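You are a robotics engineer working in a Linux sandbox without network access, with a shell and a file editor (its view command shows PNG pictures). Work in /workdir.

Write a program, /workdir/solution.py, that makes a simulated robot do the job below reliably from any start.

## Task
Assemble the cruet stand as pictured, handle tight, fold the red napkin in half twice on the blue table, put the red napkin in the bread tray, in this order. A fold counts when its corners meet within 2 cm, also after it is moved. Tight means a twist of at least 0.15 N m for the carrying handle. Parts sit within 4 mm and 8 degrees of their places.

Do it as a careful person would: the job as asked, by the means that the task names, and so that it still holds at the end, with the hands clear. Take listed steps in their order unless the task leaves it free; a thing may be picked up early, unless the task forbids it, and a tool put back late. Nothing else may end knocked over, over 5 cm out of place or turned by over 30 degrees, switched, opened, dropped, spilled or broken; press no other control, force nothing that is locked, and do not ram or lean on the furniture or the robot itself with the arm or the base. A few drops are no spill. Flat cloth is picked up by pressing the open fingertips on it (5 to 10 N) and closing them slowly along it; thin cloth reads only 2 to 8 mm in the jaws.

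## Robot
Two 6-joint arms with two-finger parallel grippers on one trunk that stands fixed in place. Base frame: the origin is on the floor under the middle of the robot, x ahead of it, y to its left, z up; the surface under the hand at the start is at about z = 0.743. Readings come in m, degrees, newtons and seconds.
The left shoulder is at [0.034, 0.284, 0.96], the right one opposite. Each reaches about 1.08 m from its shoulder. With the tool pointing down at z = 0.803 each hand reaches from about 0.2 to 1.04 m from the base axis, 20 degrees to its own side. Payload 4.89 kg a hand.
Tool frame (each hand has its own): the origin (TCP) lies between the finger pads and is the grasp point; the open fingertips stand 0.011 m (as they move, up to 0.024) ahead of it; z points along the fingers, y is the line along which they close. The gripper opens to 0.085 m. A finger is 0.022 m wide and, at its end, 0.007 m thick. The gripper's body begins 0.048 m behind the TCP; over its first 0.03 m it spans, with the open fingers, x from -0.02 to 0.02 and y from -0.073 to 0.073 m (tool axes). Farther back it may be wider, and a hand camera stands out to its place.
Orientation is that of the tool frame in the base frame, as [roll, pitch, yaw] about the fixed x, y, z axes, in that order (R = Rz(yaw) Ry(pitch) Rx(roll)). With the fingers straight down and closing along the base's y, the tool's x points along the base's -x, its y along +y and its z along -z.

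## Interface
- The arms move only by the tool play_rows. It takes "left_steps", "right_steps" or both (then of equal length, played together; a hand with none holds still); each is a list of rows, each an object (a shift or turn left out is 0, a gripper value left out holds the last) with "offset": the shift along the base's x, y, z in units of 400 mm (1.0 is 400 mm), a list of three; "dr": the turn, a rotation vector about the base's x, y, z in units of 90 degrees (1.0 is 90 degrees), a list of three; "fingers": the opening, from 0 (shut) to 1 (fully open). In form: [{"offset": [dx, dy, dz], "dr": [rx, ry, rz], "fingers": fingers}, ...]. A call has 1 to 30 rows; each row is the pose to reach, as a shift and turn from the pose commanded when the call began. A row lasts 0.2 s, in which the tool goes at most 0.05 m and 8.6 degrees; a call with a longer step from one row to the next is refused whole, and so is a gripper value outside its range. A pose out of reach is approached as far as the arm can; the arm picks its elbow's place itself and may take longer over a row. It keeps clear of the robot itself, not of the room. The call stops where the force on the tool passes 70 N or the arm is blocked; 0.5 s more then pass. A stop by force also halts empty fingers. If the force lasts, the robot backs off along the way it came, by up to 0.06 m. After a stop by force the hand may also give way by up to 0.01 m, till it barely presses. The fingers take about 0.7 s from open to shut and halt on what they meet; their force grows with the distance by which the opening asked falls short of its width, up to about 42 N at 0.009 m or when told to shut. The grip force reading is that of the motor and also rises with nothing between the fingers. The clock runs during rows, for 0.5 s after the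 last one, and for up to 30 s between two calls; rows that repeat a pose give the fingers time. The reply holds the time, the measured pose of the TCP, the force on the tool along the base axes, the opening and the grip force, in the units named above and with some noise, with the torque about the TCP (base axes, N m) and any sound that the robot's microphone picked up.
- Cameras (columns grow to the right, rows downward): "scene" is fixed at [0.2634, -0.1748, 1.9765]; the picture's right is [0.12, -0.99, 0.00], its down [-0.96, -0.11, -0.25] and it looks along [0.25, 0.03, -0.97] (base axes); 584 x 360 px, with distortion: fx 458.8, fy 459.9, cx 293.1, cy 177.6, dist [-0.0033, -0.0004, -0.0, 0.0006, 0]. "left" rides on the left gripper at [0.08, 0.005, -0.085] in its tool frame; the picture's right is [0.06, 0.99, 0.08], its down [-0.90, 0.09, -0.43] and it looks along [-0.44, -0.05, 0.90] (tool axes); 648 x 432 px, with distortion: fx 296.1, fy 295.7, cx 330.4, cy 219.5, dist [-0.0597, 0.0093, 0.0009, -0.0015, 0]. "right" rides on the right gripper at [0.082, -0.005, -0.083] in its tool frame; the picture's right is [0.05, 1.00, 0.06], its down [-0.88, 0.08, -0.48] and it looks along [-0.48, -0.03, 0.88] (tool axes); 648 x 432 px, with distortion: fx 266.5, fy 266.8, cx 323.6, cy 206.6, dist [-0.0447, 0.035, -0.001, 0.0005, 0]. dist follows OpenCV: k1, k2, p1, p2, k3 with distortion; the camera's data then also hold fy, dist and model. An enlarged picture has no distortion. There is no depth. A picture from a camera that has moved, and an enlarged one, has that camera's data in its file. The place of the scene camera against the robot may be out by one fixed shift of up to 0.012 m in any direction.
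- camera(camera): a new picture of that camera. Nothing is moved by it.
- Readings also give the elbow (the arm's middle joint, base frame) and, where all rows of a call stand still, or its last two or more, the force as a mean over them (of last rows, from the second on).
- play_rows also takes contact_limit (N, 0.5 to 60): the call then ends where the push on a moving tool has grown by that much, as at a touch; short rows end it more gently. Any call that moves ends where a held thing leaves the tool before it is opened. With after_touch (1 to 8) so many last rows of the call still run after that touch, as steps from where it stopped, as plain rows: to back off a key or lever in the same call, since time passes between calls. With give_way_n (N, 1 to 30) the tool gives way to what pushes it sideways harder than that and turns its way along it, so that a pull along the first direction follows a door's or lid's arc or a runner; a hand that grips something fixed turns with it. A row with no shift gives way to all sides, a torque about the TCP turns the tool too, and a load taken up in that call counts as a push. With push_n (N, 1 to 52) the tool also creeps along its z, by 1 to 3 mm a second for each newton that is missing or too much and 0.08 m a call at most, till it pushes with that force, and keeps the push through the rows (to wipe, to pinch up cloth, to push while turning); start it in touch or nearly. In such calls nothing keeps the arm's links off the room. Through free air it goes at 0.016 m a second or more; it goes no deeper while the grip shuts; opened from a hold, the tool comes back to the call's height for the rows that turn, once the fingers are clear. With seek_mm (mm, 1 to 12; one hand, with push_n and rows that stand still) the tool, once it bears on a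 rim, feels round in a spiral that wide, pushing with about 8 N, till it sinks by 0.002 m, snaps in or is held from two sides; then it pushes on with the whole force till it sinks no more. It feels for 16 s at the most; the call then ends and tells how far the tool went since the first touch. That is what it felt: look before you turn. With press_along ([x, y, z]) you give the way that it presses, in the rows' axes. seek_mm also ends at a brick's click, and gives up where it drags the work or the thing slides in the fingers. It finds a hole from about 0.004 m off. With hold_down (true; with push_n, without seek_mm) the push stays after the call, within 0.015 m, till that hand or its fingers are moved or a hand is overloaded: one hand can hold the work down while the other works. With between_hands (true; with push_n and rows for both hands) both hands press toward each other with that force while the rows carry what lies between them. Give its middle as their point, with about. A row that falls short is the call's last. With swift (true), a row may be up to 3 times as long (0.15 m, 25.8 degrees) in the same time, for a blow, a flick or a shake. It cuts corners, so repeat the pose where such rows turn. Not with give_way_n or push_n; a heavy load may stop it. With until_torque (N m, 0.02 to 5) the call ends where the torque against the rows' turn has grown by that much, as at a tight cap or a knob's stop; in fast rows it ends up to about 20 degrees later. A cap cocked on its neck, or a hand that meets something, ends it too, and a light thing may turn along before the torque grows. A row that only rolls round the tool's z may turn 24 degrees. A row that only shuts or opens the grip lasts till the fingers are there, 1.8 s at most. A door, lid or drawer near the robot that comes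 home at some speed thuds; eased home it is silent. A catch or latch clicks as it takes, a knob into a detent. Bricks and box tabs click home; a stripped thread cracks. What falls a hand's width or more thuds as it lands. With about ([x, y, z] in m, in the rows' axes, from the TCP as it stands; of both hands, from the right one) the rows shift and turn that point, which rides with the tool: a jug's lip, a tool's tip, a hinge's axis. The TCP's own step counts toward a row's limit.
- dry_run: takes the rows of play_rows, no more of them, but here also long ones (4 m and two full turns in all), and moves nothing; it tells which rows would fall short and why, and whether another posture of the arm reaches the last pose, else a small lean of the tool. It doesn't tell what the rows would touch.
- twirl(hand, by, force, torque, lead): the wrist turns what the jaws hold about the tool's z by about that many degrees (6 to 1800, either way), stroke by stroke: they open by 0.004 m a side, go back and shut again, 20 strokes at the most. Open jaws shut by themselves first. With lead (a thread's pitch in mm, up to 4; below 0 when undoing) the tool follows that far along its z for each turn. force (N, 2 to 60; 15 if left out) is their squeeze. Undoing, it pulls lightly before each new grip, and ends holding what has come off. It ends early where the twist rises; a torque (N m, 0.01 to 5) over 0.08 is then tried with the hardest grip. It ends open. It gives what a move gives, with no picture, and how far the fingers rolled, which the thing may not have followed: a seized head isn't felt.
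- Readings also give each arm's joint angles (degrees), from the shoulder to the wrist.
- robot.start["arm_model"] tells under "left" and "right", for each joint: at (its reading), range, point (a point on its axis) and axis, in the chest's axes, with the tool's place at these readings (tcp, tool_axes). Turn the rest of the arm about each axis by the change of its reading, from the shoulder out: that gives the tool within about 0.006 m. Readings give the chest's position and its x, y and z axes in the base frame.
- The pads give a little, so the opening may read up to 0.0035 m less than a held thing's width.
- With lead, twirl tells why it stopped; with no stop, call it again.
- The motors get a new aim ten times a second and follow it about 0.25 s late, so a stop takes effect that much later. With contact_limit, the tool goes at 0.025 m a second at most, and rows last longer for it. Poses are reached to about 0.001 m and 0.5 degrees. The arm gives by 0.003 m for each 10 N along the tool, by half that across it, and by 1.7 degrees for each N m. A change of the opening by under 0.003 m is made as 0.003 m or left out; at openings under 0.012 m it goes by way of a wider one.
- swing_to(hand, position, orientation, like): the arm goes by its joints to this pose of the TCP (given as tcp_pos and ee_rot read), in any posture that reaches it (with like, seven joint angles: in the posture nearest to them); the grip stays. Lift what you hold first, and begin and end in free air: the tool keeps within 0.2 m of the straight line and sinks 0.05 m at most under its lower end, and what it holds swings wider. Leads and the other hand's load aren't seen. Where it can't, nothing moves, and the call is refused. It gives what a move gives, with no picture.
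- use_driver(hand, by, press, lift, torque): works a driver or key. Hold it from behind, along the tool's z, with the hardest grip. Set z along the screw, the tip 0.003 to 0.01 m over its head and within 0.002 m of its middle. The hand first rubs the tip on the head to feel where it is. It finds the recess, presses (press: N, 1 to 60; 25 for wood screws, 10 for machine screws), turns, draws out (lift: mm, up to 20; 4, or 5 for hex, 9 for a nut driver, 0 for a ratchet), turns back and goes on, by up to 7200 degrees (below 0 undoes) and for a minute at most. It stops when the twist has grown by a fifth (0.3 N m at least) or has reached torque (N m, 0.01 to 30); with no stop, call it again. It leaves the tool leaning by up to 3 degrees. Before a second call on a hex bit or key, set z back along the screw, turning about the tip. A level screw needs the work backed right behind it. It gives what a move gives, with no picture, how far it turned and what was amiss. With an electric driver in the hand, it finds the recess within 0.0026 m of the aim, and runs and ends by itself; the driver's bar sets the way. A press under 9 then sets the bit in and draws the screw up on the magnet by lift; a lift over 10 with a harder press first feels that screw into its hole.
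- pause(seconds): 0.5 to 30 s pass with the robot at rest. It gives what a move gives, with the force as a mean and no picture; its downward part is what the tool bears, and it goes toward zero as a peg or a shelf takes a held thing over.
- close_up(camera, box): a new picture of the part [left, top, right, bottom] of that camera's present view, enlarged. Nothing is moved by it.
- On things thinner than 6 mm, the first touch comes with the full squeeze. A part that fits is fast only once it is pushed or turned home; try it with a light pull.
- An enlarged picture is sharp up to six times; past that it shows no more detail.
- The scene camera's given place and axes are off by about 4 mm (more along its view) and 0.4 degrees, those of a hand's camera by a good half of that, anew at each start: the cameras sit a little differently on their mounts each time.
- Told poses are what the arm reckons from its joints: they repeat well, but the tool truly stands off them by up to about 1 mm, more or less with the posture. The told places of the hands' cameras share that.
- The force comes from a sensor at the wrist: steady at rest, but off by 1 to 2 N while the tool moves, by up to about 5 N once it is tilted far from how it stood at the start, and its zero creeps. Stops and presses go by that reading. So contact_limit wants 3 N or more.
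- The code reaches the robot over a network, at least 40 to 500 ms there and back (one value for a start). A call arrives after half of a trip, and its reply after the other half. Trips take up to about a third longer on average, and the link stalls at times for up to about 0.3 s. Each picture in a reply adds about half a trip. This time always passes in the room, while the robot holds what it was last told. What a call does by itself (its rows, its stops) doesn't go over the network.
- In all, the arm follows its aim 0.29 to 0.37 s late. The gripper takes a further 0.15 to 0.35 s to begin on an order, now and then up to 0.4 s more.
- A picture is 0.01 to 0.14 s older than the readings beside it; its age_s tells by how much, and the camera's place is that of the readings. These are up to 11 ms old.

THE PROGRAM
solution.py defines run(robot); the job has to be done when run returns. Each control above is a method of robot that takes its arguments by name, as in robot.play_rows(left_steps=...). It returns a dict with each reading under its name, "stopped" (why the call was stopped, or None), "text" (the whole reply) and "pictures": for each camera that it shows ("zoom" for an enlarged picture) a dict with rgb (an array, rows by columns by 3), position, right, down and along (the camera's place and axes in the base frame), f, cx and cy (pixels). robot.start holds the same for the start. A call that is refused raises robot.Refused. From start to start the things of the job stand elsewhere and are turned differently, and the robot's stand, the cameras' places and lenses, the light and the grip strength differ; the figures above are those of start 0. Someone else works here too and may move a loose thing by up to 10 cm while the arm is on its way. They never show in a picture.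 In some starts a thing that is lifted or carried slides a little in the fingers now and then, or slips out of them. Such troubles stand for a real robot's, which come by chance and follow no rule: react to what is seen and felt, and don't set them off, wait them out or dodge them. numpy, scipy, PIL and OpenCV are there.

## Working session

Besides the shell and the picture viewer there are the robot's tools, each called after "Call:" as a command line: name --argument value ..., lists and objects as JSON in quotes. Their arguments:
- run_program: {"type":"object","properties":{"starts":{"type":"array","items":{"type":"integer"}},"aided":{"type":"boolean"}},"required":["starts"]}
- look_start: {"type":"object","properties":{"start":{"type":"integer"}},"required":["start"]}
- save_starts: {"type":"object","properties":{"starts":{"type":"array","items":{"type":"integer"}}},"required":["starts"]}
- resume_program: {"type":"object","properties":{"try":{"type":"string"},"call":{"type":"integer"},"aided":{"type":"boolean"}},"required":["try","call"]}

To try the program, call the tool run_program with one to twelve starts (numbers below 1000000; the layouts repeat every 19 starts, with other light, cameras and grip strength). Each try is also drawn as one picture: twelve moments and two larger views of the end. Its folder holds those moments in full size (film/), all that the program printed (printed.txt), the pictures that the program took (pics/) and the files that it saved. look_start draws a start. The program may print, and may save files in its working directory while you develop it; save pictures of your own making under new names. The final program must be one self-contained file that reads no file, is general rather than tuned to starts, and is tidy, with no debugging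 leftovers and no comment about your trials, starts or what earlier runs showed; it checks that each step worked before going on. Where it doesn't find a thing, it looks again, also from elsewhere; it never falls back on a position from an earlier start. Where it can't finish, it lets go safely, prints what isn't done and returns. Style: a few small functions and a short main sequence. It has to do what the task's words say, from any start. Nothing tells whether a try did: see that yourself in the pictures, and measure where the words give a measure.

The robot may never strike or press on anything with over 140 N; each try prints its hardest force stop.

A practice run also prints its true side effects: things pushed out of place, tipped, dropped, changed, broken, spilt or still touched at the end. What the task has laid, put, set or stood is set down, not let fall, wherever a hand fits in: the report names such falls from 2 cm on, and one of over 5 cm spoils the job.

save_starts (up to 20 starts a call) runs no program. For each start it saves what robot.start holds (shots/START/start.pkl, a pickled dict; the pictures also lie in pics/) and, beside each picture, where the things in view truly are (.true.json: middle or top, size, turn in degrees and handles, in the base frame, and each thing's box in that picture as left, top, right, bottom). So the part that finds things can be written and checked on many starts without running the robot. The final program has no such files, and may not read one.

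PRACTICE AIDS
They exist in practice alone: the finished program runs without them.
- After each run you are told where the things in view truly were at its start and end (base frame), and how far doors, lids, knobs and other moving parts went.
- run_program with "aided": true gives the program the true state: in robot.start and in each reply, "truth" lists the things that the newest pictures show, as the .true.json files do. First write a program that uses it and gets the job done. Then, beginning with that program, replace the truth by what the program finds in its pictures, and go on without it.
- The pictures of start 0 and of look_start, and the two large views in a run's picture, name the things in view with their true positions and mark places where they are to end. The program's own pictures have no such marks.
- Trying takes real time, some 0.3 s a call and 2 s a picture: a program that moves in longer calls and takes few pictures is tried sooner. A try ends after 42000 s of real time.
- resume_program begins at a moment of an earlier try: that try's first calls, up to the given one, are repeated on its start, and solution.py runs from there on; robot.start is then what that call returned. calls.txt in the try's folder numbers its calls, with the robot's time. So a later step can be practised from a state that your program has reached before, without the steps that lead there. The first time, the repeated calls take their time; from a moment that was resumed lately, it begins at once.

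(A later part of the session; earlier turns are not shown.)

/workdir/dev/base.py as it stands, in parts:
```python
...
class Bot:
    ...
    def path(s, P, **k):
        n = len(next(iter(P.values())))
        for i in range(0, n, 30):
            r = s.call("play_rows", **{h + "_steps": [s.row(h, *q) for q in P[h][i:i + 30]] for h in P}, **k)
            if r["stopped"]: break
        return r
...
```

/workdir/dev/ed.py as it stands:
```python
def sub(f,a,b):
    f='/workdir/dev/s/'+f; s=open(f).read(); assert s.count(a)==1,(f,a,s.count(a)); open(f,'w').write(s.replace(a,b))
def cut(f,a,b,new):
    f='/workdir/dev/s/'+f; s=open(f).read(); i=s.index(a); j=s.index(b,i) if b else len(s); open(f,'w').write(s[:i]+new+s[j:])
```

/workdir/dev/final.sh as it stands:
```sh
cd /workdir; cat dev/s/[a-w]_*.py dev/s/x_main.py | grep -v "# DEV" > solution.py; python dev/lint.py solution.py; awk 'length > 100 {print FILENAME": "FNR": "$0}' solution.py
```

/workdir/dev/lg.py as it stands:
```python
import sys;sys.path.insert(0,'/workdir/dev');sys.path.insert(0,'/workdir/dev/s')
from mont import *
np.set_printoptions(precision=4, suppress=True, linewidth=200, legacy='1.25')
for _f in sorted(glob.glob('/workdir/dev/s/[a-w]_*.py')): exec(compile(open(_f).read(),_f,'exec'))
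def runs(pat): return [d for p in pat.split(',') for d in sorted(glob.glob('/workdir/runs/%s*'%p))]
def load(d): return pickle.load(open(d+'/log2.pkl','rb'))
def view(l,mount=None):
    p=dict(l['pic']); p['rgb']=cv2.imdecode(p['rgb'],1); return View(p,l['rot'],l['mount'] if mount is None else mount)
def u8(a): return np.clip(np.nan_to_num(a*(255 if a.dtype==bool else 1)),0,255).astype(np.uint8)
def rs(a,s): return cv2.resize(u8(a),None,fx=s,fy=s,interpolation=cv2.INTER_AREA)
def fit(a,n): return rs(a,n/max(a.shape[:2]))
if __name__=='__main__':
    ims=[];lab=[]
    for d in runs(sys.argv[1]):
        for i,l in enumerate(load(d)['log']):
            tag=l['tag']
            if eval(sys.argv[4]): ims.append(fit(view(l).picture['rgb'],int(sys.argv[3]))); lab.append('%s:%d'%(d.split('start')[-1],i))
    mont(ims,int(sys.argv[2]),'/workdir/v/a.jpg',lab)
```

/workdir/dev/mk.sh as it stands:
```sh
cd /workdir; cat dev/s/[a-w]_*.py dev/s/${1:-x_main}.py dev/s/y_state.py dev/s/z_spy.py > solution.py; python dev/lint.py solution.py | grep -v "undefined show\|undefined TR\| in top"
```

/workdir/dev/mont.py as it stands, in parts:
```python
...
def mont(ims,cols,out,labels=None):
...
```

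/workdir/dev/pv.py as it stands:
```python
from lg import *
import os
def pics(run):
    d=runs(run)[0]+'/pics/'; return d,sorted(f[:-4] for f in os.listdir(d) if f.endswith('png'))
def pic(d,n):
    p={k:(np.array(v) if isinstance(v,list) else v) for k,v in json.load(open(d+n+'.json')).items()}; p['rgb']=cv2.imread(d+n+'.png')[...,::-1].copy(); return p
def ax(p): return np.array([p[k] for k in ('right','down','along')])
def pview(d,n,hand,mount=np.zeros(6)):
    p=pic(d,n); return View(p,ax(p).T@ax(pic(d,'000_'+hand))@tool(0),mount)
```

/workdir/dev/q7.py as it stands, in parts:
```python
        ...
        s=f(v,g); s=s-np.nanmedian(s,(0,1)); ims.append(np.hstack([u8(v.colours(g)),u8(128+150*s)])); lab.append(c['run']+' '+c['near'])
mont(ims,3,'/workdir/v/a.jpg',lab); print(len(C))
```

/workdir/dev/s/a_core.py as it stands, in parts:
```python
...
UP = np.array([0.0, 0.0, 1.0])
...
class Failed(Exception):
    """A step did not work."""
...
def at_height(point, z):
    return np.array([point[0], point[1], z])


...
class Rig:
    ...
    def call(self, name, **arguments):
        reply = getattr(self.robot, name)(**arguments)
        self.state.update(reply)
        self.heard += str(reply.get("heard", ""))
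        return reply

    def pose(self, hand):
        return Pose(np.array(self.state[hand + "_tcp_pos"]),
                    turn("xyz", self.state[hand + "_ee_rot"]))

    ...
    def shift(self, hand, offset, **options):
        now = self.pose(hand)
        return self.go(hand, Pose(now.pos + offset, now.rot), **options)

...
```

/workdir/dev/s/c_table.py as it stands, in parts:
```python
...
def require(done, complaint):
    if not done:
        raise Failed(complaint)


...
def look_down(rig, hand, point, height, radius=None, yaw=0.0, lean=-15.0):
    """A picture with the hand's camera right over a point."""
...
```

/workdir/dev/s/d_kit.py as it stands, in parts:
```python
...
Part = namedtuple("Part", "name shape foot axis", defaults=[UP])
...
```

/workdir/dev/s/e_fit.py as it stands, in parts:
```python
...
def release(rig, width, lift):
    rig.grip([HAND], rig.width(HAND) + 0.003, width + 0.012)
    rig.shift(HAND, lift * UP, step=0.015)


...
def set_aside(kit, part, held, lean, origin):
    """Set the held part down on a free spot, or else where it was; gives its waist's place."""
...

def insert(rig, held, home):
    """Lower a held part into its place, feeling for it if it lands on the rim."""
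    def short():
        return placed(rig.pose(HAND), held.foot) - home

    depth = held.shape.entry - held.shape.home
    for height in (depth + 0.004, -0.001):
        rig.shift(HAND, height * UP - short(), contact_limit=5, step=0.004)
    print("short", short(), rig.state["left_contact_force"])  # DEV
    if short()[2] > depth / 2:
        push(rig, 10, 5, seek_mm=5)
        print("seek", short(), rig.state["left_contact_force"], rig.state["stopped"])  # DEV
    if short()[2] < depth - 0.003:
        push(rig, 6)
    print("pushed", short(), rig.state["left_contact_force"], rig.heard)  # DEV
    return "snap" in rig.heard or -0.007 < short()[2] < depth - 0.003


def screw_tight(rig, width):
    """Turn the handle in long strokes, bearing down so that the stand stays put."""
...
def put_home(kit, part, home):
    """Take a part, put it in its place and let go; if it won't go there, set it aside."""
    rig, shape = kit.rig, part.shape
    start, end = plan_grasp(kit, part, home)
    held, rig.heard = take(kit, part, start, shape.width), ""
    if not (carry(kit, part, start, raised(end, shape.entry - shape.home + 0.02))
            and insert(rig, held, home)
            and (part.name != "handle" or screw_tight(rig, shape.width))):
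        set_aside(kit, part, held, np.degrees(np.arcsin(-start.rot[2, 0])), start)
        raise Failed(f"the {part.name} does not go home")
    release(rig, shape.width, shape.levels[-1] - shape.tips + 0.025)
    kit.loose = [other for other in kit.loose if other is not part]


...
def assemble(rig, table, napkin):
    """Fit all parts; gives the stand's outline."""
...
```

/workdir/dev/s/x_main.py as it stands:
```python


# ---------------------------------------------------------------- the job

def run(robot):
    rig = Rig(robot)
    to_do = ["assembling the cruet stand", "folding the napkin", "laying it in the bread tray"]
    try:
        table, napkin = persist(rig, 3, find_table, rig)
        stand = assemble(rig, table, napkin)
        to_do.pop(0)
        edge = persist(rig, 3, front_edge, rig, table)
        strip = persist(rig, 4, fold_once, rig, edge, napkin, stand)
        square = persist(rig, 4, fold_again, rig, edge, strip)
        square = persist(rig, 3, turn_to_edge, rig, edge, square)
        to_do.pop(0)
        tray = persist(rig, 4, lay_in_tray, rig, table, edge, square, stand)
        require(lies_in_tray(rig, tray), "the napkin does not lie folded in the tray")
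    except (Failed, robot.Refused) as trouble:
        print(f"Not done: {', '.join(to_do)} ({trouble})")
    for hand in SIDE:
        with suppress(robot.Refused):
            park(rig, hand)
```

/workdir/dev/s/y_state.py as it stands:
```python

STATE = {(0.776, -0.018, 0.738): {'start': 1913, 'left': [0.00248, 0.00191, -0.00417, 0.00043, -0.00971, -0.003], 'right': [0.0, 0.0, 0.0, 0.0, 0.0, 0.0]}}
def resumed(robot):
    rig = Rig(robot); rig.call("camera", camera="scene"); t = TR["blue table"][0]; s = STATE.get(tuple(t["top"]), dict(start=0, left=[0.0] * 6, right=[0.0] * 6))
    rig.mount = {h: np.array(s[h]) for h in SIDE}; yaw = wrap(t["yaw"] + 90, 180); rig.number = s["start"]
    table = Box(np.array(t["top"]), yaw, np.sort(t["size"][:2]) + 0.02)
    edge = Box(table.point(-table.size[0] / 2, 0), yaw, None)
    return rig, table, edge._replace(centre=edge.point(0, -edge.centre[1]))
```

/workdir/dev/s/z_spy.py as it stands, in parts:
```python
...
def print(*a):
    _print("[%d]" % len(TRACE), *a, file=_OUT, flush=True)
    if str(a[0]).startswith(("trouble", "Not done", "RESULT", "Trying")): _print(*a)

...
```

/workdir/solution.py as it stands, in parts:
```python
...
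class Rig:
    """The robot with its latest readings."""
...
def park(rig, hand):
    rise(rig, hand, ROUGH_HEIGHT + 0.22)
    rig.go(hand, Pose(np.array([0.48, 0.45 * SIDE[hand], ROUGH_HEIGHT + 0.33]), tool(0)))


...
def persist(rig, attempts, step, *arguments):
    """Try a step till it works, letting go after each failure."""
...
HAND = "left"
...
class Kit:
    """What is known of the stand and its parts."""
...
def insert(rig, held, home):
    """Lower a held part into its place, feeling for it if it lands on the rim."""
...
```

```bash
cd /workdir; cmp solution.py dev/final_071.py && echo same; sed -n 56,82p runs/072_start7614/calls.txt | awk '{printf "%s:%s:%s ", $1,$2,substr($4,1,4)}'; echo; python - <<'E'
import sys; sys.path.insert(0,'dev')
from pv import *
ims=[];lab=[]
d,ns=pics('072_start7602')
z=[n for n in ns if n.endswith('zoom')]
ims.append(fit(pic(d,z[-3])['rgb'],480)); lab.append('7602 '+z[-3])
i=ns.index(z[-2])
for n in ns[i+1:i+5]:
    ims.append(fit(pic(d,n)['rgb'],480)); lab.append('7602 '+n)
mont(ims,3,'/workdir/v/a.jpg',lab)
E
cat > dev/s/x_handle.py <<'E'


def run(robot):
    rig = Rig(robot)
    table, napkin = persist(rig, 3, find_table, rig)
    kit = Kit(rig, table, napkin)
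    persist(rig, 6, fit_part, kit, "handle")
    park(rig, HAND)
E
sh dev/mk.sh x_handle
```

```text
same
56:94.2:play 57:94.3:clos 58:97.4:play 59:97.5:clos 60:100.7:play 61:100.7:clos 62:102.0:play 63:102.1:clos 64:104.1:play 65:105.0:play 66:107.7:play 67:109.8:play 68:112.0:play 69:112.9:play 70:114.6:play 71:115.7:play 72:133.0:play 73:134.2:play 74:135.1:play 75:137.6:play 76:139.1:play 77:140.1:play 78:141.8:play 79:143.2:play 80:144.1:play 81:146.5:play 82:146.6:came 
unused: ['assemble', 'front_edge', 'fold_once', 'fold_again', 'turn_to_edge', 'lay_in_tray', 'lies_in_tray', 'resumed'] lines 1347
```

View /workdir/v/a.jpg

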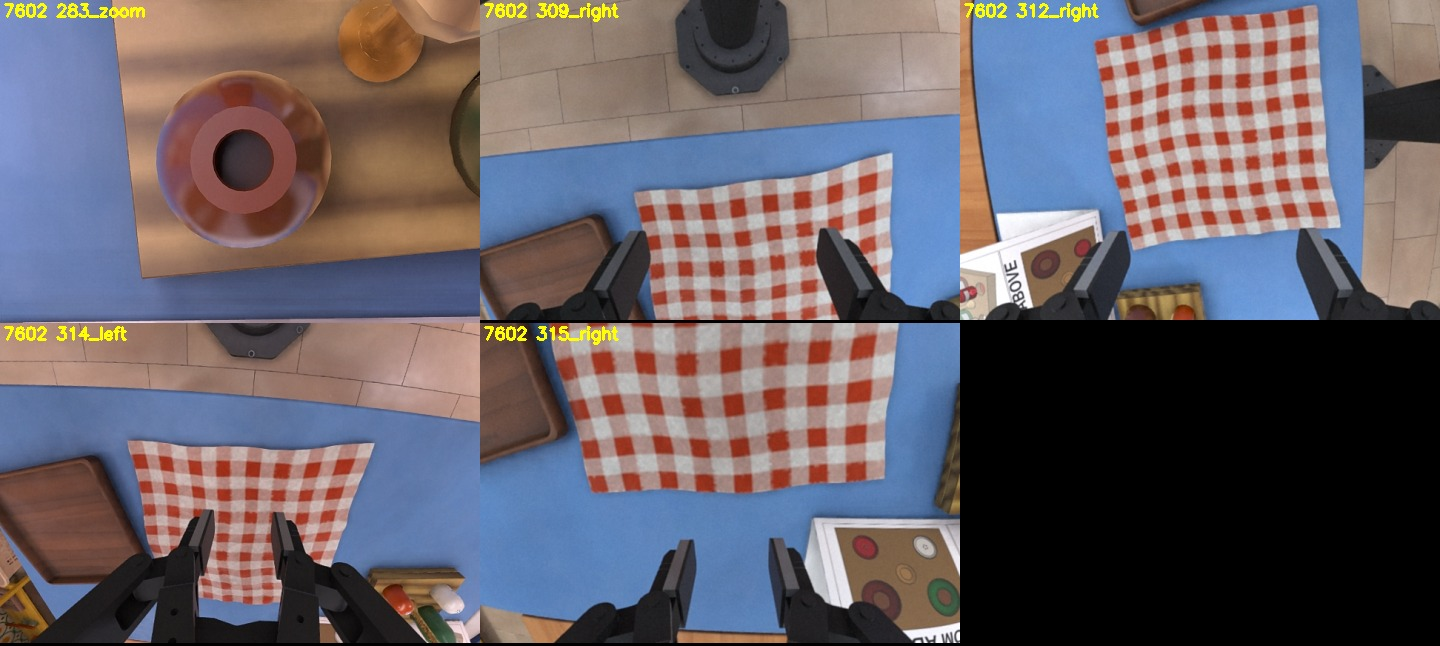

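Call:
run_program --starts '[7614]' --aided true

```text
start 7614: the program ran to its end; ended at 201 s after 103 calls; force stops 0; side effects: none; picture: runs/073_start7614/film.png
truly, at the start (base frame, m): cruet stand middle [0.693, 0.246, 0.749], turned -97.0 degrees; oil cruet middle [0.452, 0.228, 0.777], turned -63.0 degrees; vinegar cruet middle [0.575, 0.329, 0.777], turned -81.0 degrees; salt pot middle [0.526, 0.174, 0.756], turned -92.0 degrees; paprika pot middle [0.471, 0.374, 0.756], turned 50.0 degrees; cork stopper middle [0.569, 0.167, 0.742], turned -152.0 degrees; cork stopper middle [0.446, 0.427, 0.742], turned 109.0 degrees; carrying handle middle [0.722, 0.362, 0.793], turned -68.0 degrees; red napkin middle [0.633, -0.048, 0.731], its own corners [[0.47, 0.123, 0.731], [0.465, -0.2, 0.731], [0.788, -0.212, 0.731], [0.793, 0.111, 0.731]], 100% lying open; blue table top [0.713, -0.01, 0.731], turned -88.0 degrees; bread tray inside top [0.696, -0.346, 0.735], turned -82.0 degrees; red tape gun middle [0.546, 0.634, 0.76], turned 59.0 degrees; bread tray middle [0.696, -0.346, 0.743], turned -82.0 degrees
truly, at the end (base frame, m): cruet stand middle [0.694, 0.246, 0.749], turned -99.0 degrees; oil cruet middle [0.452, 0.228, 0.777], turned -63.0 degrees; vinegar cruet middle [0.575, 0.329, 0.777], turned -81.0 degrees; salt pot middle [0.526, 0.174, 0.756], turned -92.0 degrees; paprika pot middle [0.471, 0.374, 0.756], turned 50.0 degrees; cork stopper middle [0.569, 0.167, 0.742], turned -152.0 degrees; cork stopper middle [0.446, 0.427, 0.742], turned 109.0 degrees; carrying handle middle [0.694, 0.246, 0.818], turned 122.0 degrees; red napkin middle [0.633, -0.048, 0.731], its own corners [[0.47, 0.123, 0.731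], [0.465, -0.2, 0.731], [0.788, -0.212, 0.731], [0.793, 0.111, 0.731]], 100% lying open; blue table top [0.713, -0.01, 0.731], turned -88.0 degrees; bread tray inside top [0.696, -0.346, 0.735], turned -82.0 degrees; red tape gun middle [0.546, 0.634, 0.76], turned 59.0 degrees; bread tray middle [0.696, -0.346, 0.743], turned -82.0 degrees
```

```bash
cd /workdir; grep -n "short\|seek\|pushed\|stroke" runs/073_start7614/out.txt | cut -c1-200; cat dev/s/y_state.py; cat > dev/s/x_peek.py <<'E'


def run(robot):
    rig = Rig(robot)
    print("RESULT", [l[:300] for l in robot.start["text"].split("\n") if l.startswith(("left_tcp", "left_con", "left_gri", "left_mom", "stopped", "heard")) or not l.startswith(("left", "right", "chest", "pic"))])
    rig.call("camera", camera="scene")
    for k in ("cruet stand", "carrying handle"):
        print("RESULT", k, [(t["centre"], t["size"], t.get("tilt"), t["yaw"]) for t in TR.get(k, [])])
    for _ in range(3):
        rig.shift(HAND, 0.004 * UP); r = rig.call("pause", seconds=0.6); rig.call("camera", camera="scene")
        print("RESULT", rig.pose(HAND).pos, r["left_contact_force"], [(t["centre"], t.get("tilt")) for k in ("cruet stand", "carrying handle") for t in TR.get(k, [])])
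E
sh dev/mk.sh x_peek
```

```text
12:[71] short [ 0.0007 -0.0004 -0.0005] [-1.4, -1.4, 0.5]
13:[72] pushed [ 0.0008 -0.0004 -0.0005] [-3.8, -0.6, 5.4] 
14:[73] stroke 149.99399544406748 [-0.23, 0.34, 0.03] None
15:[79] stroke 289.77449749986624 [-0.04, 0.15, 0.04] None
16:[85] stroke 289.85409368754847 [-0.01, 0.22, 0.03] None
17:[91] stroke 165.0760361465393 [-0.02, -0.08, -0.18] stopped in row 19 (left hand): the torque grew by the amount asked; the commanded pose is now the measured one
18:[95] stroke 6.712341984449267 [0.01, -0.07, -0.19] stopped in row 4 (left hand): the torque grew by the amount asked; the commanded pose is now the measured one

STATE = {(0.776, -0.018, 0.738): {'start': 1913, 'left': [0.00248, 0.00191, -0.00417, 0.00043, -0.00971, -0.003], 'right': [0.0, 0.0, 0.0, 0.0, 0.0, 0.0]}}
def resumed(robot):
    rig = Rig(robot); rig.call("camera", camera="scene"); t = TR["blue table"][0]; s = STATE.get(tuple(t["top"]), dict(start=0, left=[0.0] * 6, right=[0.0] * 6))
    rig.mount = {h: np.array(s[h]) for h in SIDE}; yaw = wrap(t["yaw"] + 90, 180); rig.number = s["start"]
    table = Box(np.array(t["top"]), yaw, np.sort(t["size"][:2]) + 0.02)
    edge = Box(table.point(-table.size[0] / 2, 0), yaw, None)
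    return rig, table, edge._replace(centre=edge.point(0, -edge.centre[1]))
unused: ['find_table', 'assemble', 'front_edge', 'fold_once', 'fold_again', 'turn_to_edge', 'lay_in_tray', 'lies_in_tray', 'resumed'] lines 1350
```

Call:
resume_program --try "072_start7614" --call 72 --aided true

```text
start 7614: the program ran to its end; ended at 141 s after 13 calls; force stops 0; side effects: cruet handle is still touched; picture: runs/074_start7614/film.png
truly, at the start (base frame, m): cruet stand middle [0.693, 0.246, 0.749], turned -97.0 degrees; oil cruet middle [0.452, 0.228, 0.777], turned -63.0 degrees; vinegar cruet middle [0.575, 0.329, 0.777], turned -81.0 degrees; salt pot middle [0.526, 0.174, 0.756], turned -92.0 degrees; paprika pot middle [0.471, 0.374, 0.756], turned 50.0 degrees; cork stopper middle [0.569, 0.167, 0.742], turned -152.0 degrees; cork stopper middle [0.446, 0.427, 0.742], turned 109.0 degrees; carrying handle middle [0.722, 0.362, 0.793], turned -68.0 degrees; red napkin middle [0.633, -0.048, 0.731], its own corners [[0.47, 0.123, 0.731], [0.465, -0.2, 0.731], [0.788, -0.212, 0.731], [0.793, 0.111, 0.731]], 100% lying open; blue table top [0.713, -0.01, 0.731], turned -88.0 degrees; bread tray inside top [0.696, -0.346, 0.735], turned -82.0 degrees; red tape gun middle [0.546, 0.634, 0.76], turned 59.0 degrees; bread tray middle [0.696, -0.346, 0.743], turned -82.0 degrees
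truly, at the end (base frame, m): cruet stand middle [0.693, 0.24, 0.761], turned -84.0 degrees; oil cruet middle [0.452, 0.228, 0.777], turned -63.0 degrees; vinegar cruet middle [0.575, 0.329, 0.777], turned -81.0 degrees; salt pot middle [0.526, 0.174, 0.756], turned -92.0 degrees; paprika pot middle [0.471, 0.374, 0.756], turned 50.0 degrees; cork stopper middle [0.569, 0.167, 0.742], turned -152.0 degrees; cork stopper middle [0.446, 0.427, 0.742], turned 109.0 degrees; carrying handle middle [0.693, 0.24, 0.833], turned -62.0 degrees; red napkin middle [0.633, -0.048, 0.731], its own corners [[0.47, 0.123, 0.731], [0.465, -0.2, 0.731], [0.788, -0.212, 0.731], [0.793, 0.111, 0.731]], 100% lying open; blue table top [0.713, -0.01, 0.731], turned -88.0 degrees; bread tray inside top [0.696, -0.346, 0.735], turned -82.0 degrees; cruet leaflet middle [0.899, 0.236, 0.869], turned -89.0 degrees; bread tray middle [0.696, -0.346, 0.743], turned -82.0 degrees
RESULT ['t: 133.0', 'left_tcp_pos: [0.6934, 0.2405, 0.888]', 'left_contact_force: [4.2, 3.0, 6.3]', 'left_moment: [-0.07, -0.03, 0.0]', 'left_gripper_width: 0.026', 'the left tool went since the first touch: [0.0011, -0.0063, 0.0001]']
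RESULT cruet stand [([0.695, 0.241, 0.749], [0.156, 0.129, 0.037], 0, -86.0)]
RESULT carrying handle [([0.694, 0.24, 0.821], [0.026, 0.026, 0.125], 0, -62.0)]
RESULT [0.6929 0.2395 0.8906] [-0.2, 0.5, -5.3] [([0.693, 0.24, 0.752], 0), ([0.693, 0.24, 0.824], 0)]
RESULT [0.6931 0.2396 0.8949] [0.3, -0.1, -5.6] [([0.693, 0.24, 0.757], 0), ([0.693, 0.24, 0.828], 0)]
RESULT [0.693  0.2398 0.8998] [-0.1, -0.3, -5.4] [([0.693, 0.24, 0.761], 0), ([0.693, 0.24, 0.833], 0)]
```

```bash
cd /workdir; python - <<'E'
import sys; sys.path.insert(0,'dev')
from ed import *
sub('e_fit.py','''def insert(rig, held, home):
''','''def borne(rig):
    """The weight that hangs on the hand."""
    return -rig.state[HAND + "_contact_force"][2]


def is_fast(rig, own_weight):
    """Whether a light pull at the held part brings more than its own weight along."""
    rig.shift(HAND, 0.005 * UP)
    fast = borne(rig) > own_weight + 1.5
    print("RESULT pull", own_weight, borne(rig))  # DEV
    rig.shift(HAND, -0.005 * UP, contact_limit=8, step=0.003)
    return fast


def insert(rig, held, home):
''')
sub('e_fit.py','''    depth = held.shape.entry - held.shape.home
    for height''','''    depth, weight = held.shape.entry - held.shape.home, borne(rig)
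    for height''')
sub('e_fit.py','''    if short()[2] > depth / 2:
''','''    if short()[2] > depth / 2 and not is_fast(rig, weight):
''')
sub('e_fit.py','''or -0.007 < short()[2] < depth - 0.003
''','''or -0.007 < short()[2] < depth - 0.003 or is_fast(rig, weight)
''')
sub('e_fit.py','''            and insert(rig, held, home)
            and (part.name != "handle" or screw_tight(rig, shape.width))):
        set_aside(kit, part, held, np.degrees(np.arcsin(-start.rot[2, 0])), start)
        raise Failed(f"the {part.name} does not go home")
''','''            and insert(rig, held, home)):
        set_aside(kit, part, held, np.degrees(np.arcsin(-start.rot[2, 0])), start)
        raise Failed(f"the {part.name} does not go home")
    if part.name == "handle":
        require(screw_tight(rig, shape.width), "the handle does not come tight")
''')
E
cat > dev/s/x_slid.py <<'E'


def run(robot):
    rig, table, edge = resumed(robot)
    kit = Kit(rig, table, None); s = TR["cruet stand"][0]; kit.scale = max(s["size"][:2]) / 0.16
    shape = kit.shape("handle"); home = at_height(s["centre"], kit.z + shape.home)
    held = Part("handle", shape, np.array([0, 0, 0.024 + shape.tips]), -UP)
    home = at_height(rig.pose(HAND).pos, home[2])
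    print("RESULT", insert(rig, held, home), screw_tight(rig, shape.width))
    release(rig, shape.width, 0.06); park(rig, HAND)
E
cat > dev/s/x_slid2.py <<'E'


_take = take; _seen = set()
def take(kit, part, pose, width):
    held = _take(kit, part, pose, width)
    if part.name not in _seen and part.axis[2] == 1:
        _seen.add(part.name); by = _rng.uniform(0.004, 0.016); print("RESULT pretend", part.name, round(by, 4))
        held = held._replace(foot=held.foot + by * held.axis)
    return held


def run(robot):
    global _rng
    _rng = np.random.default_rng(int(robot.start["left_tcp_pos"][0] * 1e4))
    rig = Rig(robot)
    table, napkin = persist(rig, 3, find_table, rig)
    assemble(rig, table, napkin)
E
sh dev/mk.sh x_slid
```

```text
unused: ['find_table', 'assemble', 'front_edge', 'fold_once', 'fold_again', 'turn_to_edge', 'lay_in_tray', 'lies_in_tray'] lines 1364
```

Call:
resume_program --try "072_start7614" --call 69 --aided true

```text
start 7614: the program ran to its end; ended at 220 s after 38 calls; force stops 0; side effects: none; picture: runs/075_start7614/film.png
truly, at the start (base frame, m): cruet stand middle [0.693, 0.246, 0.749], turned -97.0 degrees; oil cruet middle [0.452, 0.228, 0.777], turned -63.0 degrees; vinegar cruet middle [0.575, 0.329, 0.777], turned -81.0 degrees; salt pot middle [0.526, 0.174, 0.756], turned -92.0 degrees; paprika pot middle [0.471, 0.374, 0.756], turned 50.0 degrees; cork stopper middle [0.569, 0.167, 0.742], turned -152.0 degrees; cork stopper middle [0.446, 0.427, 0.742], turned 109.0 degrees; carrying handle middle [0.722, 0.362, 0.793], turned -68.0 degrees; red napkin middle [0.633, -0.048, 0.731], its own corners [[0.47, 0.123, 0.731], [0.465, -0.2, 0.731], [0.788, -0.212, 0.731], [0.793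, 0.111, 0.731]], 100% lying open; blue table top [0.713, -0.01, 0.731], turned -88.0 degrees; bread tray inside top [0.696, -0.346, 0.735], turned -82.0 degrees; red tape gun middle [0.546, 0.634, 0.76], turned 59.0 degrees; bread tray middle [0.696, -0.346, 0.743], turned -82.0 degrees
truly, at the end (base frame, m): cruet stand middle [0.693, 0.243, 0.749], turned -87.0 degrees; oil cruet middle [0.452, 0.228, 0.777], turned -63.0 degrees; vinegar cruet middle [0.575, 0.329, 0.777], turned -81.0 degrees; salt pot middle [0.526, 0.174, 0.756], turned -92.0 degrees; paprika pot middle [0.471, 0.374, 0.756], turned 50.0 degrees; cork stopper middle [0.569, 0.167, 0.742], turned -152.0 degrees; cork stopper middle [0.446, 0.427, 0.742], turned 109.0 degrees; carrying handle middle [0.693, 0.243, 0.818], turned 140.0 degrees; red napkin middle [0.633, -0.048, 0.731], its own corners [[0.47, 0.123, 0.731], [0.465, -0.2, 0.731], [0.788, -0.212, 0.731], [0.793, 0.111, 0.731]], 100% lying open; blue table top [0.713, -0.01, 0.731], turned -88.0 degrees; bread tray inside top [0.696, -0.346, 0.735], turned -82.0 degrees; red tape gun middle [0.546, 0.634, 0.76], turned 59.0 degrees; bread tray middle [0.696, -0.346, 0.743], turned -82.0 degrees
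RESULT pull 0.6 0.9
RESULT pull 0.6 5.2
RESULT True True
```

```bash
cd /workdir; sh dev/mk.sh x_slid2; tail -2 runs/072_start7602/calls.txt
```

```text
undefined _rng in take
unused: ['front_edge', 'fold_once', 'fold_again', 'turn_to_edge', 'lay_in_tray', 'lies_in_tray', 'resumed'] lines 1371
326 629.3 s play_rows
327 633.1 s play_rows
```

Call:
run_program --starts '[1902,1905,1910,1914]' --aided true

```text
start 1902: the program ran to its end; ended at 672 s after 368 calls; force stops 0; side effects: none; picture: runs/076_start1902/film.png
truly, at the start (base frame, m): cruet stand middle [0.687, 0.37, 0.769], turned -83.0 degrees; oil cruet middle [0.705, 0.52, 0.798], turned 128.0 degrees; vinegar cruet middle [0.489, 0.51, 0.798], turned 34.0 degrees; salt pot middle [0.565, 0.426, 0.776], turned -132.0 degrees; paprika pot middle [0.548, 0.283, 0.776], turned 109.0 degrees; cork stopper middle [0.488, 0.265, 0.761], turned 48.0 degrees; cork stopper middle [0.562, 0.523, 0.761], turned 104.0 degrees; carrying handle middle [0.631, 0.531, 0.814], turned -127.0 degrees; red napkin middle [0.599, 0.043, 0.75], its own corners [[0.414, 0.189, 0.75], [0.454, -0.131, 0.75], [0.775, -0.097, 0.75], [0.735, 0.223, 0.75]], 100% lying open; blue table top [0.686, 0.08, 0.749], turned -87.0 degrees; bread tray inside top [0.628, -0.26, 0.754], turned -73.0 degrees; bread tray middle [0.628, -0.26, 0.762], turned -73.0 degrees
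truly, at the end (base frame, m): cruet stand middle [0.676, 0.376, 0.769], turned -85.0 degrees; oil cruet middle [0.704, 0.424, 0.81], turned 138.0 degrees; vinegar cruet middle [0.712, 0.334, 0.81], turned 35.0 degrees; salt pot middle [0.634, 0.418, 0.789], turned -133.0 degrees; paprika pot middle [0.642, 0.328, 0.789], turned 109.0 degrees; cork stopper middle [0.704, 0.424, 0.86], turned 28.0 degrees; cork stopper middle [0.712, 0.334, 0.86], turned 104.0 degrees; carrying handle middle [0.676, 0.376, 0.841], turned -41.0 degrees; red napkin middle [0.599, 0.043, 0.75], its own corners [[0.414, 0.189, 0.75], [0.454, -0.131, 0.75], [0.775, -0.097, 0.75], [0.735, 0.223, 0.75]], 100% lying open; blue table top [0.686, 0.08, 0.749], turned -87.0 degrees; bread tray inside top [0.628, -0.26, 0.754], turned -73.0 degrees; bread tray middle [0.628, -0.26, 0.762], turned -73.0 degrees; red tape gun middle [0.525, 0.778, 0.778], turned -19.0 degrees
RESULT pretend handle 0.009
RESULT pull 0.8 1.5
RESULT pull 0.8 1.1
Trying again: the handle does not go home
RESULT pretend oil cruet 0.013
RESULT pull 2.3 2.5
RESULT pretend vinegar cruet 0.0119
RESULT pull 2.0 2.7
RESULT pretend salt pot 0.0135
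RESULT pull 0.7 0.6
RESULT pull 0.7 0.6
Trying again: the salt pot does not go home
RESULT pretend paprika pot 0.0049
RESULT pretend cork 0.0086
RESULT pull -0.2 0.4
RESULT pull -0.2 0.4
Trying again: the cork does not go home

start 1905: the program ran to its end; ended at 841 s after 432 calls; force stops 0; side effects: none; picture: runs/076_start1905/film.png
truly, at the start (base frame, m): cruet stand middle [0.75, 0.206, 0.767], turned -96.0 degrees; oil cruet middle [0.78, 0.426, 0.794], turned -137.0 degrees; vinegar cruet middle [0.63, 0.343, 0.794], turned 48.0 degrees; salt pot middle [0.553, 0.254, 0.774], turned -87.0 degrees; paprika pot middle [0.619, 0.266, 0.774], turned 90.0 degrees; cork stopper middle [0.628, 0.167, 0.76], turned 133.0 degrees; cork stopper middle [0.554, 0.152, 0.76], turned 64.0 degrees; carrying handle middle [0.73, 0.336, 0.808], turned -51.0 degrees; red napkin middle [0.632, -0.091, 0.75], its own corners [[0.447, 0.056, 0.75], [0.486, -0.265, 0.75], [0.808, -0.232, 0.75], [0.768, 0.089, 0.75]], 100% lying open; blue table top [0.746, -0.065, 0.749], turned -89.0 degrees; bread tray inside top [0.589, -0.397, 0.754], turned -87.0 degrees; bread tray middle [0.589, -0.397, 0.762], turned -87.0 degrees; red tape gun middle [0.617, 0.566, 0.778], turned 42.0 degrees
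truly, at the end (base frame, m): cruet stand middle [0.748, 0.206, 0.767], turned -91.0 degrees; oil cruet middle [0.778, 0.246, 0.805], turned -166.0 degrees; vinegar cruet middle [0.778, 0.165, 0.805], turned 48.0 degrees; salt pot middle [0.715, 0.248, 0.785], turned -49.0 degrees; paprika pot middle [0.712, 0.167, 0.785], turned 88.0 degrees; cork stopper middle [0.778, 0.165, 0.849], turned 133.0 degrees; cork stopper middle [0.778, 0.246, 0.849], turned 64.0 degrees; carrying handle middle [0.748, 0.206, 0.832], turned 0.0 degrees; red napkin middle [0.632, -0.091, 0.75], its own corners [[0.447, 0.056, 0.75], [0.486, -0.265, 0.75], [0.808, -0.232, 0.75], [0.768, 0.089, 0.75]], 100% lying open; blue table top [0.746, -0.065, 0.749], turned -89.0 degrees; bread tray inside top [0.589, -0.397, 0.754], turned -87.0 degrees; bread tray middle [0.589, -0.397, 0.762], turned -87.0 degrees; red tape gun middle [0.617, 0.566, 0.778], turned 42.0 degrees
truly, parts that move: brown carton right top flap turns from 90 (shut) to 0 (open) degrees: -0 at the start, -0 to -0 on the way, -0 at the end; brown carton back top flap turns from 90 (shut) to 0 (open) degrees: 0 at the start, 0 to 0 on the way, 0 at the end
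RESULT pretend handle 0.0052
RESULT pull 0.9 3.3
RESULT pull 0.9 3.1
RESULT pretend oil cruet 0.0121
RESULT pull 2.7 3.3
RESULT pull 2.7 3.3
Trying again: the oil cruet does not go home
Trying again: the oil cruet slipped out of the fingers
RESULT pretend vinegar cruet 0.0051
RESULT pretend salt pot 0.0115
Trying again: the salt pot slipped out of the fingers
RESULT pretend paprika pot 0.0133
RESULT pull 1.5 1.9
RESULT pull 1.5 1.6
Trying again: the paprika pot does not go home
RESULT pretend cork 0.0071
RESULT pull 0.1 2.7

start 1910: the program ran to its end; ended at 1072 s after 478 calls; force stops 0; side effects: none; picture: runs/076_start1910/film.png
truly, at the start (base frame, m): cruet stand middle [0.787, 0.09, 0.765], turned -83.0 degrees; oil cruet middle [0.813, 0.236, 0.792], turned -108.0 degrees; vinegar cruet middle [0.586, 0.244, 0.792], turned -155.0 degrees; salt pot middle [0.575, 0.057, 0.772], turned -123.0 degrees; paprika pot middle [0.668, 0.27, 0.772], turned 120.0 degrees; cork stopper middle [0.699, 0.197, 0.758], turned 141.0 degrees; cork stopper middle [0.606, 0.289, 0.758], turned -169.0 degrees; carrying handle middle [0.855, 0.285, 0.808], turned -105.0 degrees; red napkin middle [0.64, -0.206, 0.748], its own corners [[0.492, -0.022, 0.748], [0.459, -0.343, 0.748], [0.78, -0.383, 0.748], [0.813, -0.062, 0.748]], 100% lying open; blue table top [0.745, -0.177, 0.747], turned -95.0 degrees; bread tray inside top [0.689, -0.528, 0.752], turned -93.0 degrees; tumbler middle [0.635, 0.494, 0.793], turned -5.0 degrees; bread tray middle [0.689, -0.528, 0.76], turned -93.0 degrees
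truly, at the end (base frame, m): cruet stand middle [0.776, 0.089, 0.765], turned -88.0 degrees; oil cruet middle [0.804, 0.132, 0.804], turned -103.0 degrees; vinegar cruet middle [0.807, 0.048, 0.804], turned -130.0 degrees; salt pot middle [0.739, 0.129, 0.784], turned -130.0 degrees; paprika pot middle [0.743, 0.047, 0.784], turned 121.0 degrees; cork stopper middle [0.807, 0.048, 0.85], turned -113.0 degrees; cork stopper middle [0.804, 0.132, 0.85], turned 162.0 degrees; carrying handle middle [0.776, 0.089, 0.832], turned 45.0 degrees; red napkin middle [0.64, -0.206, 0.748], its own corners [[0.492, -0.022, 0.748], [0.459, -0.343, 0.748], [0.78, -0.383, 0.748], [0.813, -0.062, 0.748]], 100% lying open; blue table top [0.745, -0.177, 0.747], turned -95.0 degrees; bread tray inside top [0.689, -0.528, 0.752], turned -93.0 degrees; tumbler middle [0.635, 0.494, 0.793], turned -5.0 degrees; bread tray middle [0.689, -0.528, 0.76], turned -93.0 degrees; red tape gun middle [0.756, 0.45, 0.776], turned 57.0 degrees
truly, parts that move: brown carton right top flap turns from 90 (shut) to 0 (open) degrees: -0 at the start, -0 to -0 on the way, -0 at the end
RESULT pretend handle 0.0134
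RESULT pull -0.4 0.2
RESULT pull -0.4 0.7
Trying again: the handle does not go home
RESULT pretend oil cruet 0.0088
RESULT pull 1.9 2.4
RESULT pretend vinegar cruet 0.0144
RESULT pull 1.3 2.2
RESULT pull 1.3 2.8
Trying again: the vinegar cruet does not go home
RESULT pretend salt pot 0.0138
RESULT pull 1.1 0.1
RESULT pull 1.1 0.8
Trying again: the salt pot does not go home
RESULT pretend paprika pot 0.0084
RESULT pull -0.2 0.6
RESULT pretend cork 0.0144
RESULT pull 0.6 0.2
RESULT pull 0.6 0.4
Trying again: the cork does not go home
Trying again: the cork is not in the fingers

start 1914: the program ran to its end; ended at 1030 s after 455 calls; force stops 0; side effects: none; picture: runs/076_start1914/film.png
truly, at the start (base frame, m): cruet stand middle [0.693, 0.246, 0.749], turned -97.0 degrees; oil cruet middle [0.452, 0.228, 0.777], turned -63.0 degrees; vinegar cruet middle [0.575, 0.329, 0.777], turned -81.0 degrees; salt pot middle [0.526, 0.174, 0.756], turned -92.0 degrees; paprika pot middle [0.471, 0.374, 0.756], turned 50.0 degrees; cork stopper middle [0.569, 0.167, 0.742], turned -152.0 degrees; cork stopper middle [0.446, 0.427, 0.742], turned 109.0 degrees; carrying handle middle [0.722, 0.362, 0.793], turned -68.0 degrees; red napkin middle [0.633, -0.048, 0.731], its own corners [[0.47, 0.123, 0.731], [0.465, -0.2, 0.731], [0.788, -0.212, 0.731], [0.793, 0.111, 0.731]], 100% lying open; blue table top [0.713, -0.01, 0.731], turned -88.0 degrees; bread tray inside top [0.696, -0.346, 0.735], turned -82.0 degrees; red tape gun middle [0.546, 0.634, 0.76], turned 59.0 degrees; bread tray middle [0.696, -0.346, 0.743], turned -82.0 degrees; address book middle [0.887, 0.663, 0.736], turned 142.0 degrees; cruet leaflet middle [0.899, 0.236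, 0.869], turned -89.0 degrees
truly, at the end (base frame, m): cruet stand middle [0.683, 0.246, 0.749], turned -103.0 degrees; oil cruet middle [0.723, 0.282, 0.789], turned -57.0 degrees; vinegar cruet middle [0.705, 0.198, 0.789], turned -38.0 degrees; salt pot middle [0.658, 0.296, 0.768], turned -87.0 degrees; paprika pot middle [0.638, 0.213, 0.768], turned 50.0 degrees; cork stopper middle [0.723, 0.282, 0.836], turned -157.0 degrees; cork stopper middle [0.705, 0.198, 0.836], turned -117.0 degrees; carrying handle middle [0.683, 0.246, 0.818], turned 119.0 degrees; red napkin middle [0.633, -0.048, 0.731], its own corners [[0.47, 0.123, 0.731], [0.465, -0.2, 0.731], [0.788, -0.212, 0.731], [0.793, 0.111, 0.731]], 100% lying open; blue table top [0.713, -0.01, 0.731], turned -88.0 degrees; bread tray inside top [0.696, -0.346, 0.735], turned -82.0 degrees; red tape gun middle [0.546, 0.634, 0.76], turned 59.0 degrees; bread tray middle [0.696, -0.346, 0.743], turned -82.0 degrees
truly, parts that move: brown carton right bottom flap turns from 90 (shut) to 0 (open) degrees: -0 at the start, -0 to -0 on the way, -0 at the end; brown carton right wall turns from 90 (shut) to 0 (open) degrees: 2 at the start, 2 to 2 on the way, 2 at the end
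RESULT pretend handle 0.0118
RESULT pull 0.8 3.0
RESULT pull 0.8 3.5
RESULT pretend oil cruet 0.0064
RESULT pretend vinegar cruet 0.0127
RESULT pull 0.9 0.7
RESULT pull 0.9 0.6
Trying again: the vinegar cruet does not go home
RESULT pretend salt pot 0.0122
RESULT pull 0.9 1.3
RESULT pull 0.9 1.3
Trying again: the salt pot does not go home
RESULT pretend paprika pot 0.0157
RESULT pull 1.8 2.2
RESULT pull 1.8 2.0
Trying again: the paprika pot does not go home
RESULT pretend cork 0.0097
RESULT pull 0.7 0.9
RESULT pull 0.7 0.9
Trying again: the cork does not go home
Trying again: the cork is not in the fingers
```

```bash
cd /workdir; cat > dev/s/x_peek.py <<'E'


def run(robot):
    rig = Rig(robot)
    look_down(rig, "left", np.array([0.69, 0.37, 0.77]), 0.36)
    print("RESULT", [(t["centre"], t.get("tilt")) for t in TR.get("cork stopper", [])])
E
sh dev/mk.sh x_peek
```

```text
unused: ['find_table', 'assemble', 'front_edge', 'fold_once', 'fold_again', 'turn_to_edge', 'lay_in_tray', 'lies_in_tray', 'resumed'] lines 1360
```

Call:
resume_program --try "072_start7602" --call 327 --aided true

```text
start 7602: the program ran to its end; ended at 637 s after 4 calls; force stops 0; side effects: none; picture: runs/077_start7602/film.png
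truly, at the start (base frame, m): cruet stand middle [0.687, 0.37, 0.769], turned -83.0 degrees; oil cruet middle [0.705, 0.521, 0.798], turned 128.0 degrees; vinegar cruet middle [0.489, 0.511, 0.798], turned 34.0 degrees; salt pot middle [0.565, 0.427, 0.776], turned -132.0 degrees; paprika pot middle [0.548, 0.283, 0.776], turned 109.0 degrees; cork stopper middle [0.488, 0.265, 0.761], turned 48.0 degrees; cork stopper middle [0.562, 0.523, 0.761], turned 104.0 degrees; carrying handle middle [0.631, 0.531, 0.814], turned -127.0 degrees; red napkin middle [0.599, 0.044, 0.75], its own corners [[0.414, 0.19, 0.75], [0.454, -0.131, 0.75], [0.775, -0.097, 0.75], [0.735, 0.224, 0.75]], 100% lying open; blue table top [0.686, 0.081, 0.749], turned -87.0 degrees; bread tray inside top [0.629, -0.26, 0.754], turned -73.0 degrees; cruet leaflet middle [0.873, 0.37, 0.881], turned -87.0 degrees; bread tray middle [0.629, -0.26, 0.762], turned -73.0 degrees; red tape gun middle [0.525, 0.778, 0.778], turned -19.0 degrees
truly, at the end (base frame, m): cruet stand middle [0.687, 0.37, 0.769], turned -83.0 degrees; oil cruet middle [0.714, 0.419, 0.81], turned 128.0 degrees; vinegar cruet middle [0.724, 0.329, 0.81], turned 154.0 degrees; salt pot middle [0.644, 0.409, 0.789], turned -134.0 degrees; paprika pot middle [0.656, 0.321, 0.789], turned 109.0 degrees; cork stopper middle [0.724, 0.329, 0.86], turned 48.0 degrees; cork stopper middle [0.714, 0.419, 0.86], turned 104.0 degrees; carrying handle middle [0.687, 0.37, 0.841], turned -31.0 degrees; red napkin middle [0.625, -0.264, 0.759], its own corners [[0.674, -0.17, 0.758], [0.67, -0.17, 0.757], [0.676, -0.168, 0.755], [0.679, -0.172, 0.755]], 28% lying open; blue table top [0.686, 0.081, 0.749], turned -87.0 degrees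; bread tray inside top [0.629, -0.26, 0.754], turned -73.0 degrees; cruet leaflet middle [0.873, 0.37, 0.881], turned -87.0 degrees; bread tray middle [0.629, -0.26, 0.762], turned -73.0 degrees
RESULT [([0.724, 0.329, 0.86], 0), ([0.714, 0.419, 0.86], 0)]
```

```bash
cd /workdir; sh dev/final.sh; grep -n "DEV\|print(\|open(\|truth\|pickle" solution.py; cp solution.py dev/final_078.py; diff dev/final_071.py solution.py
```

```text
undefined hand in top
undefined side in top
unused: [] lines 1335
456:            print("Trying again:", trouble)
1332:        print(f"Not done: {', '.join(to_do)} ({trouble})")
927a928,940
> def borne(rig):
>     """The weight that hangs on the hand."""
>     return -rig.state[HAND + "_contact_force"][2]
> 
> 
> def is_fast(rig, own_weight):
>     """Whether a light pull at the held part brings more than its own weight along."""
>     rig.shift(HAND, 0.005 * UP)
>     fast = borne(rig) > own_weight + 1.5
>     rig.shift(HAND, -0.005 * UP, contact_limit=8, step=0.003)
>     return fast
> 
> 
933c946
<     depth = held.shape.entry - held.shape.home
---
>     depth, weight = held.shape.entry - held.shape.home, borne(rig)
936c949
<     if short()[2] > depth / 2:
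---
>     if short()[2] > depth / 2 and not is_fast(rig, weight):
940c953
<     return "snap" in rig.heard or -0.007 < short()[2] < depth - 0.003
---
>     return "snap" in rig.heard or -0.007 < short()[2] < depth - 0.003 or is_fast(rig, weight)
979,980c992
<             and insert(rig, held, home)
<             and (part.name != "handle" or screw_tight(rig, shape.width))):
---
>             and insert(rig, held, home)):
982a995,996
>     if part.name == "handle":
>         require(screw_tight(rig, shape.width), "the handle does not come tight")
```

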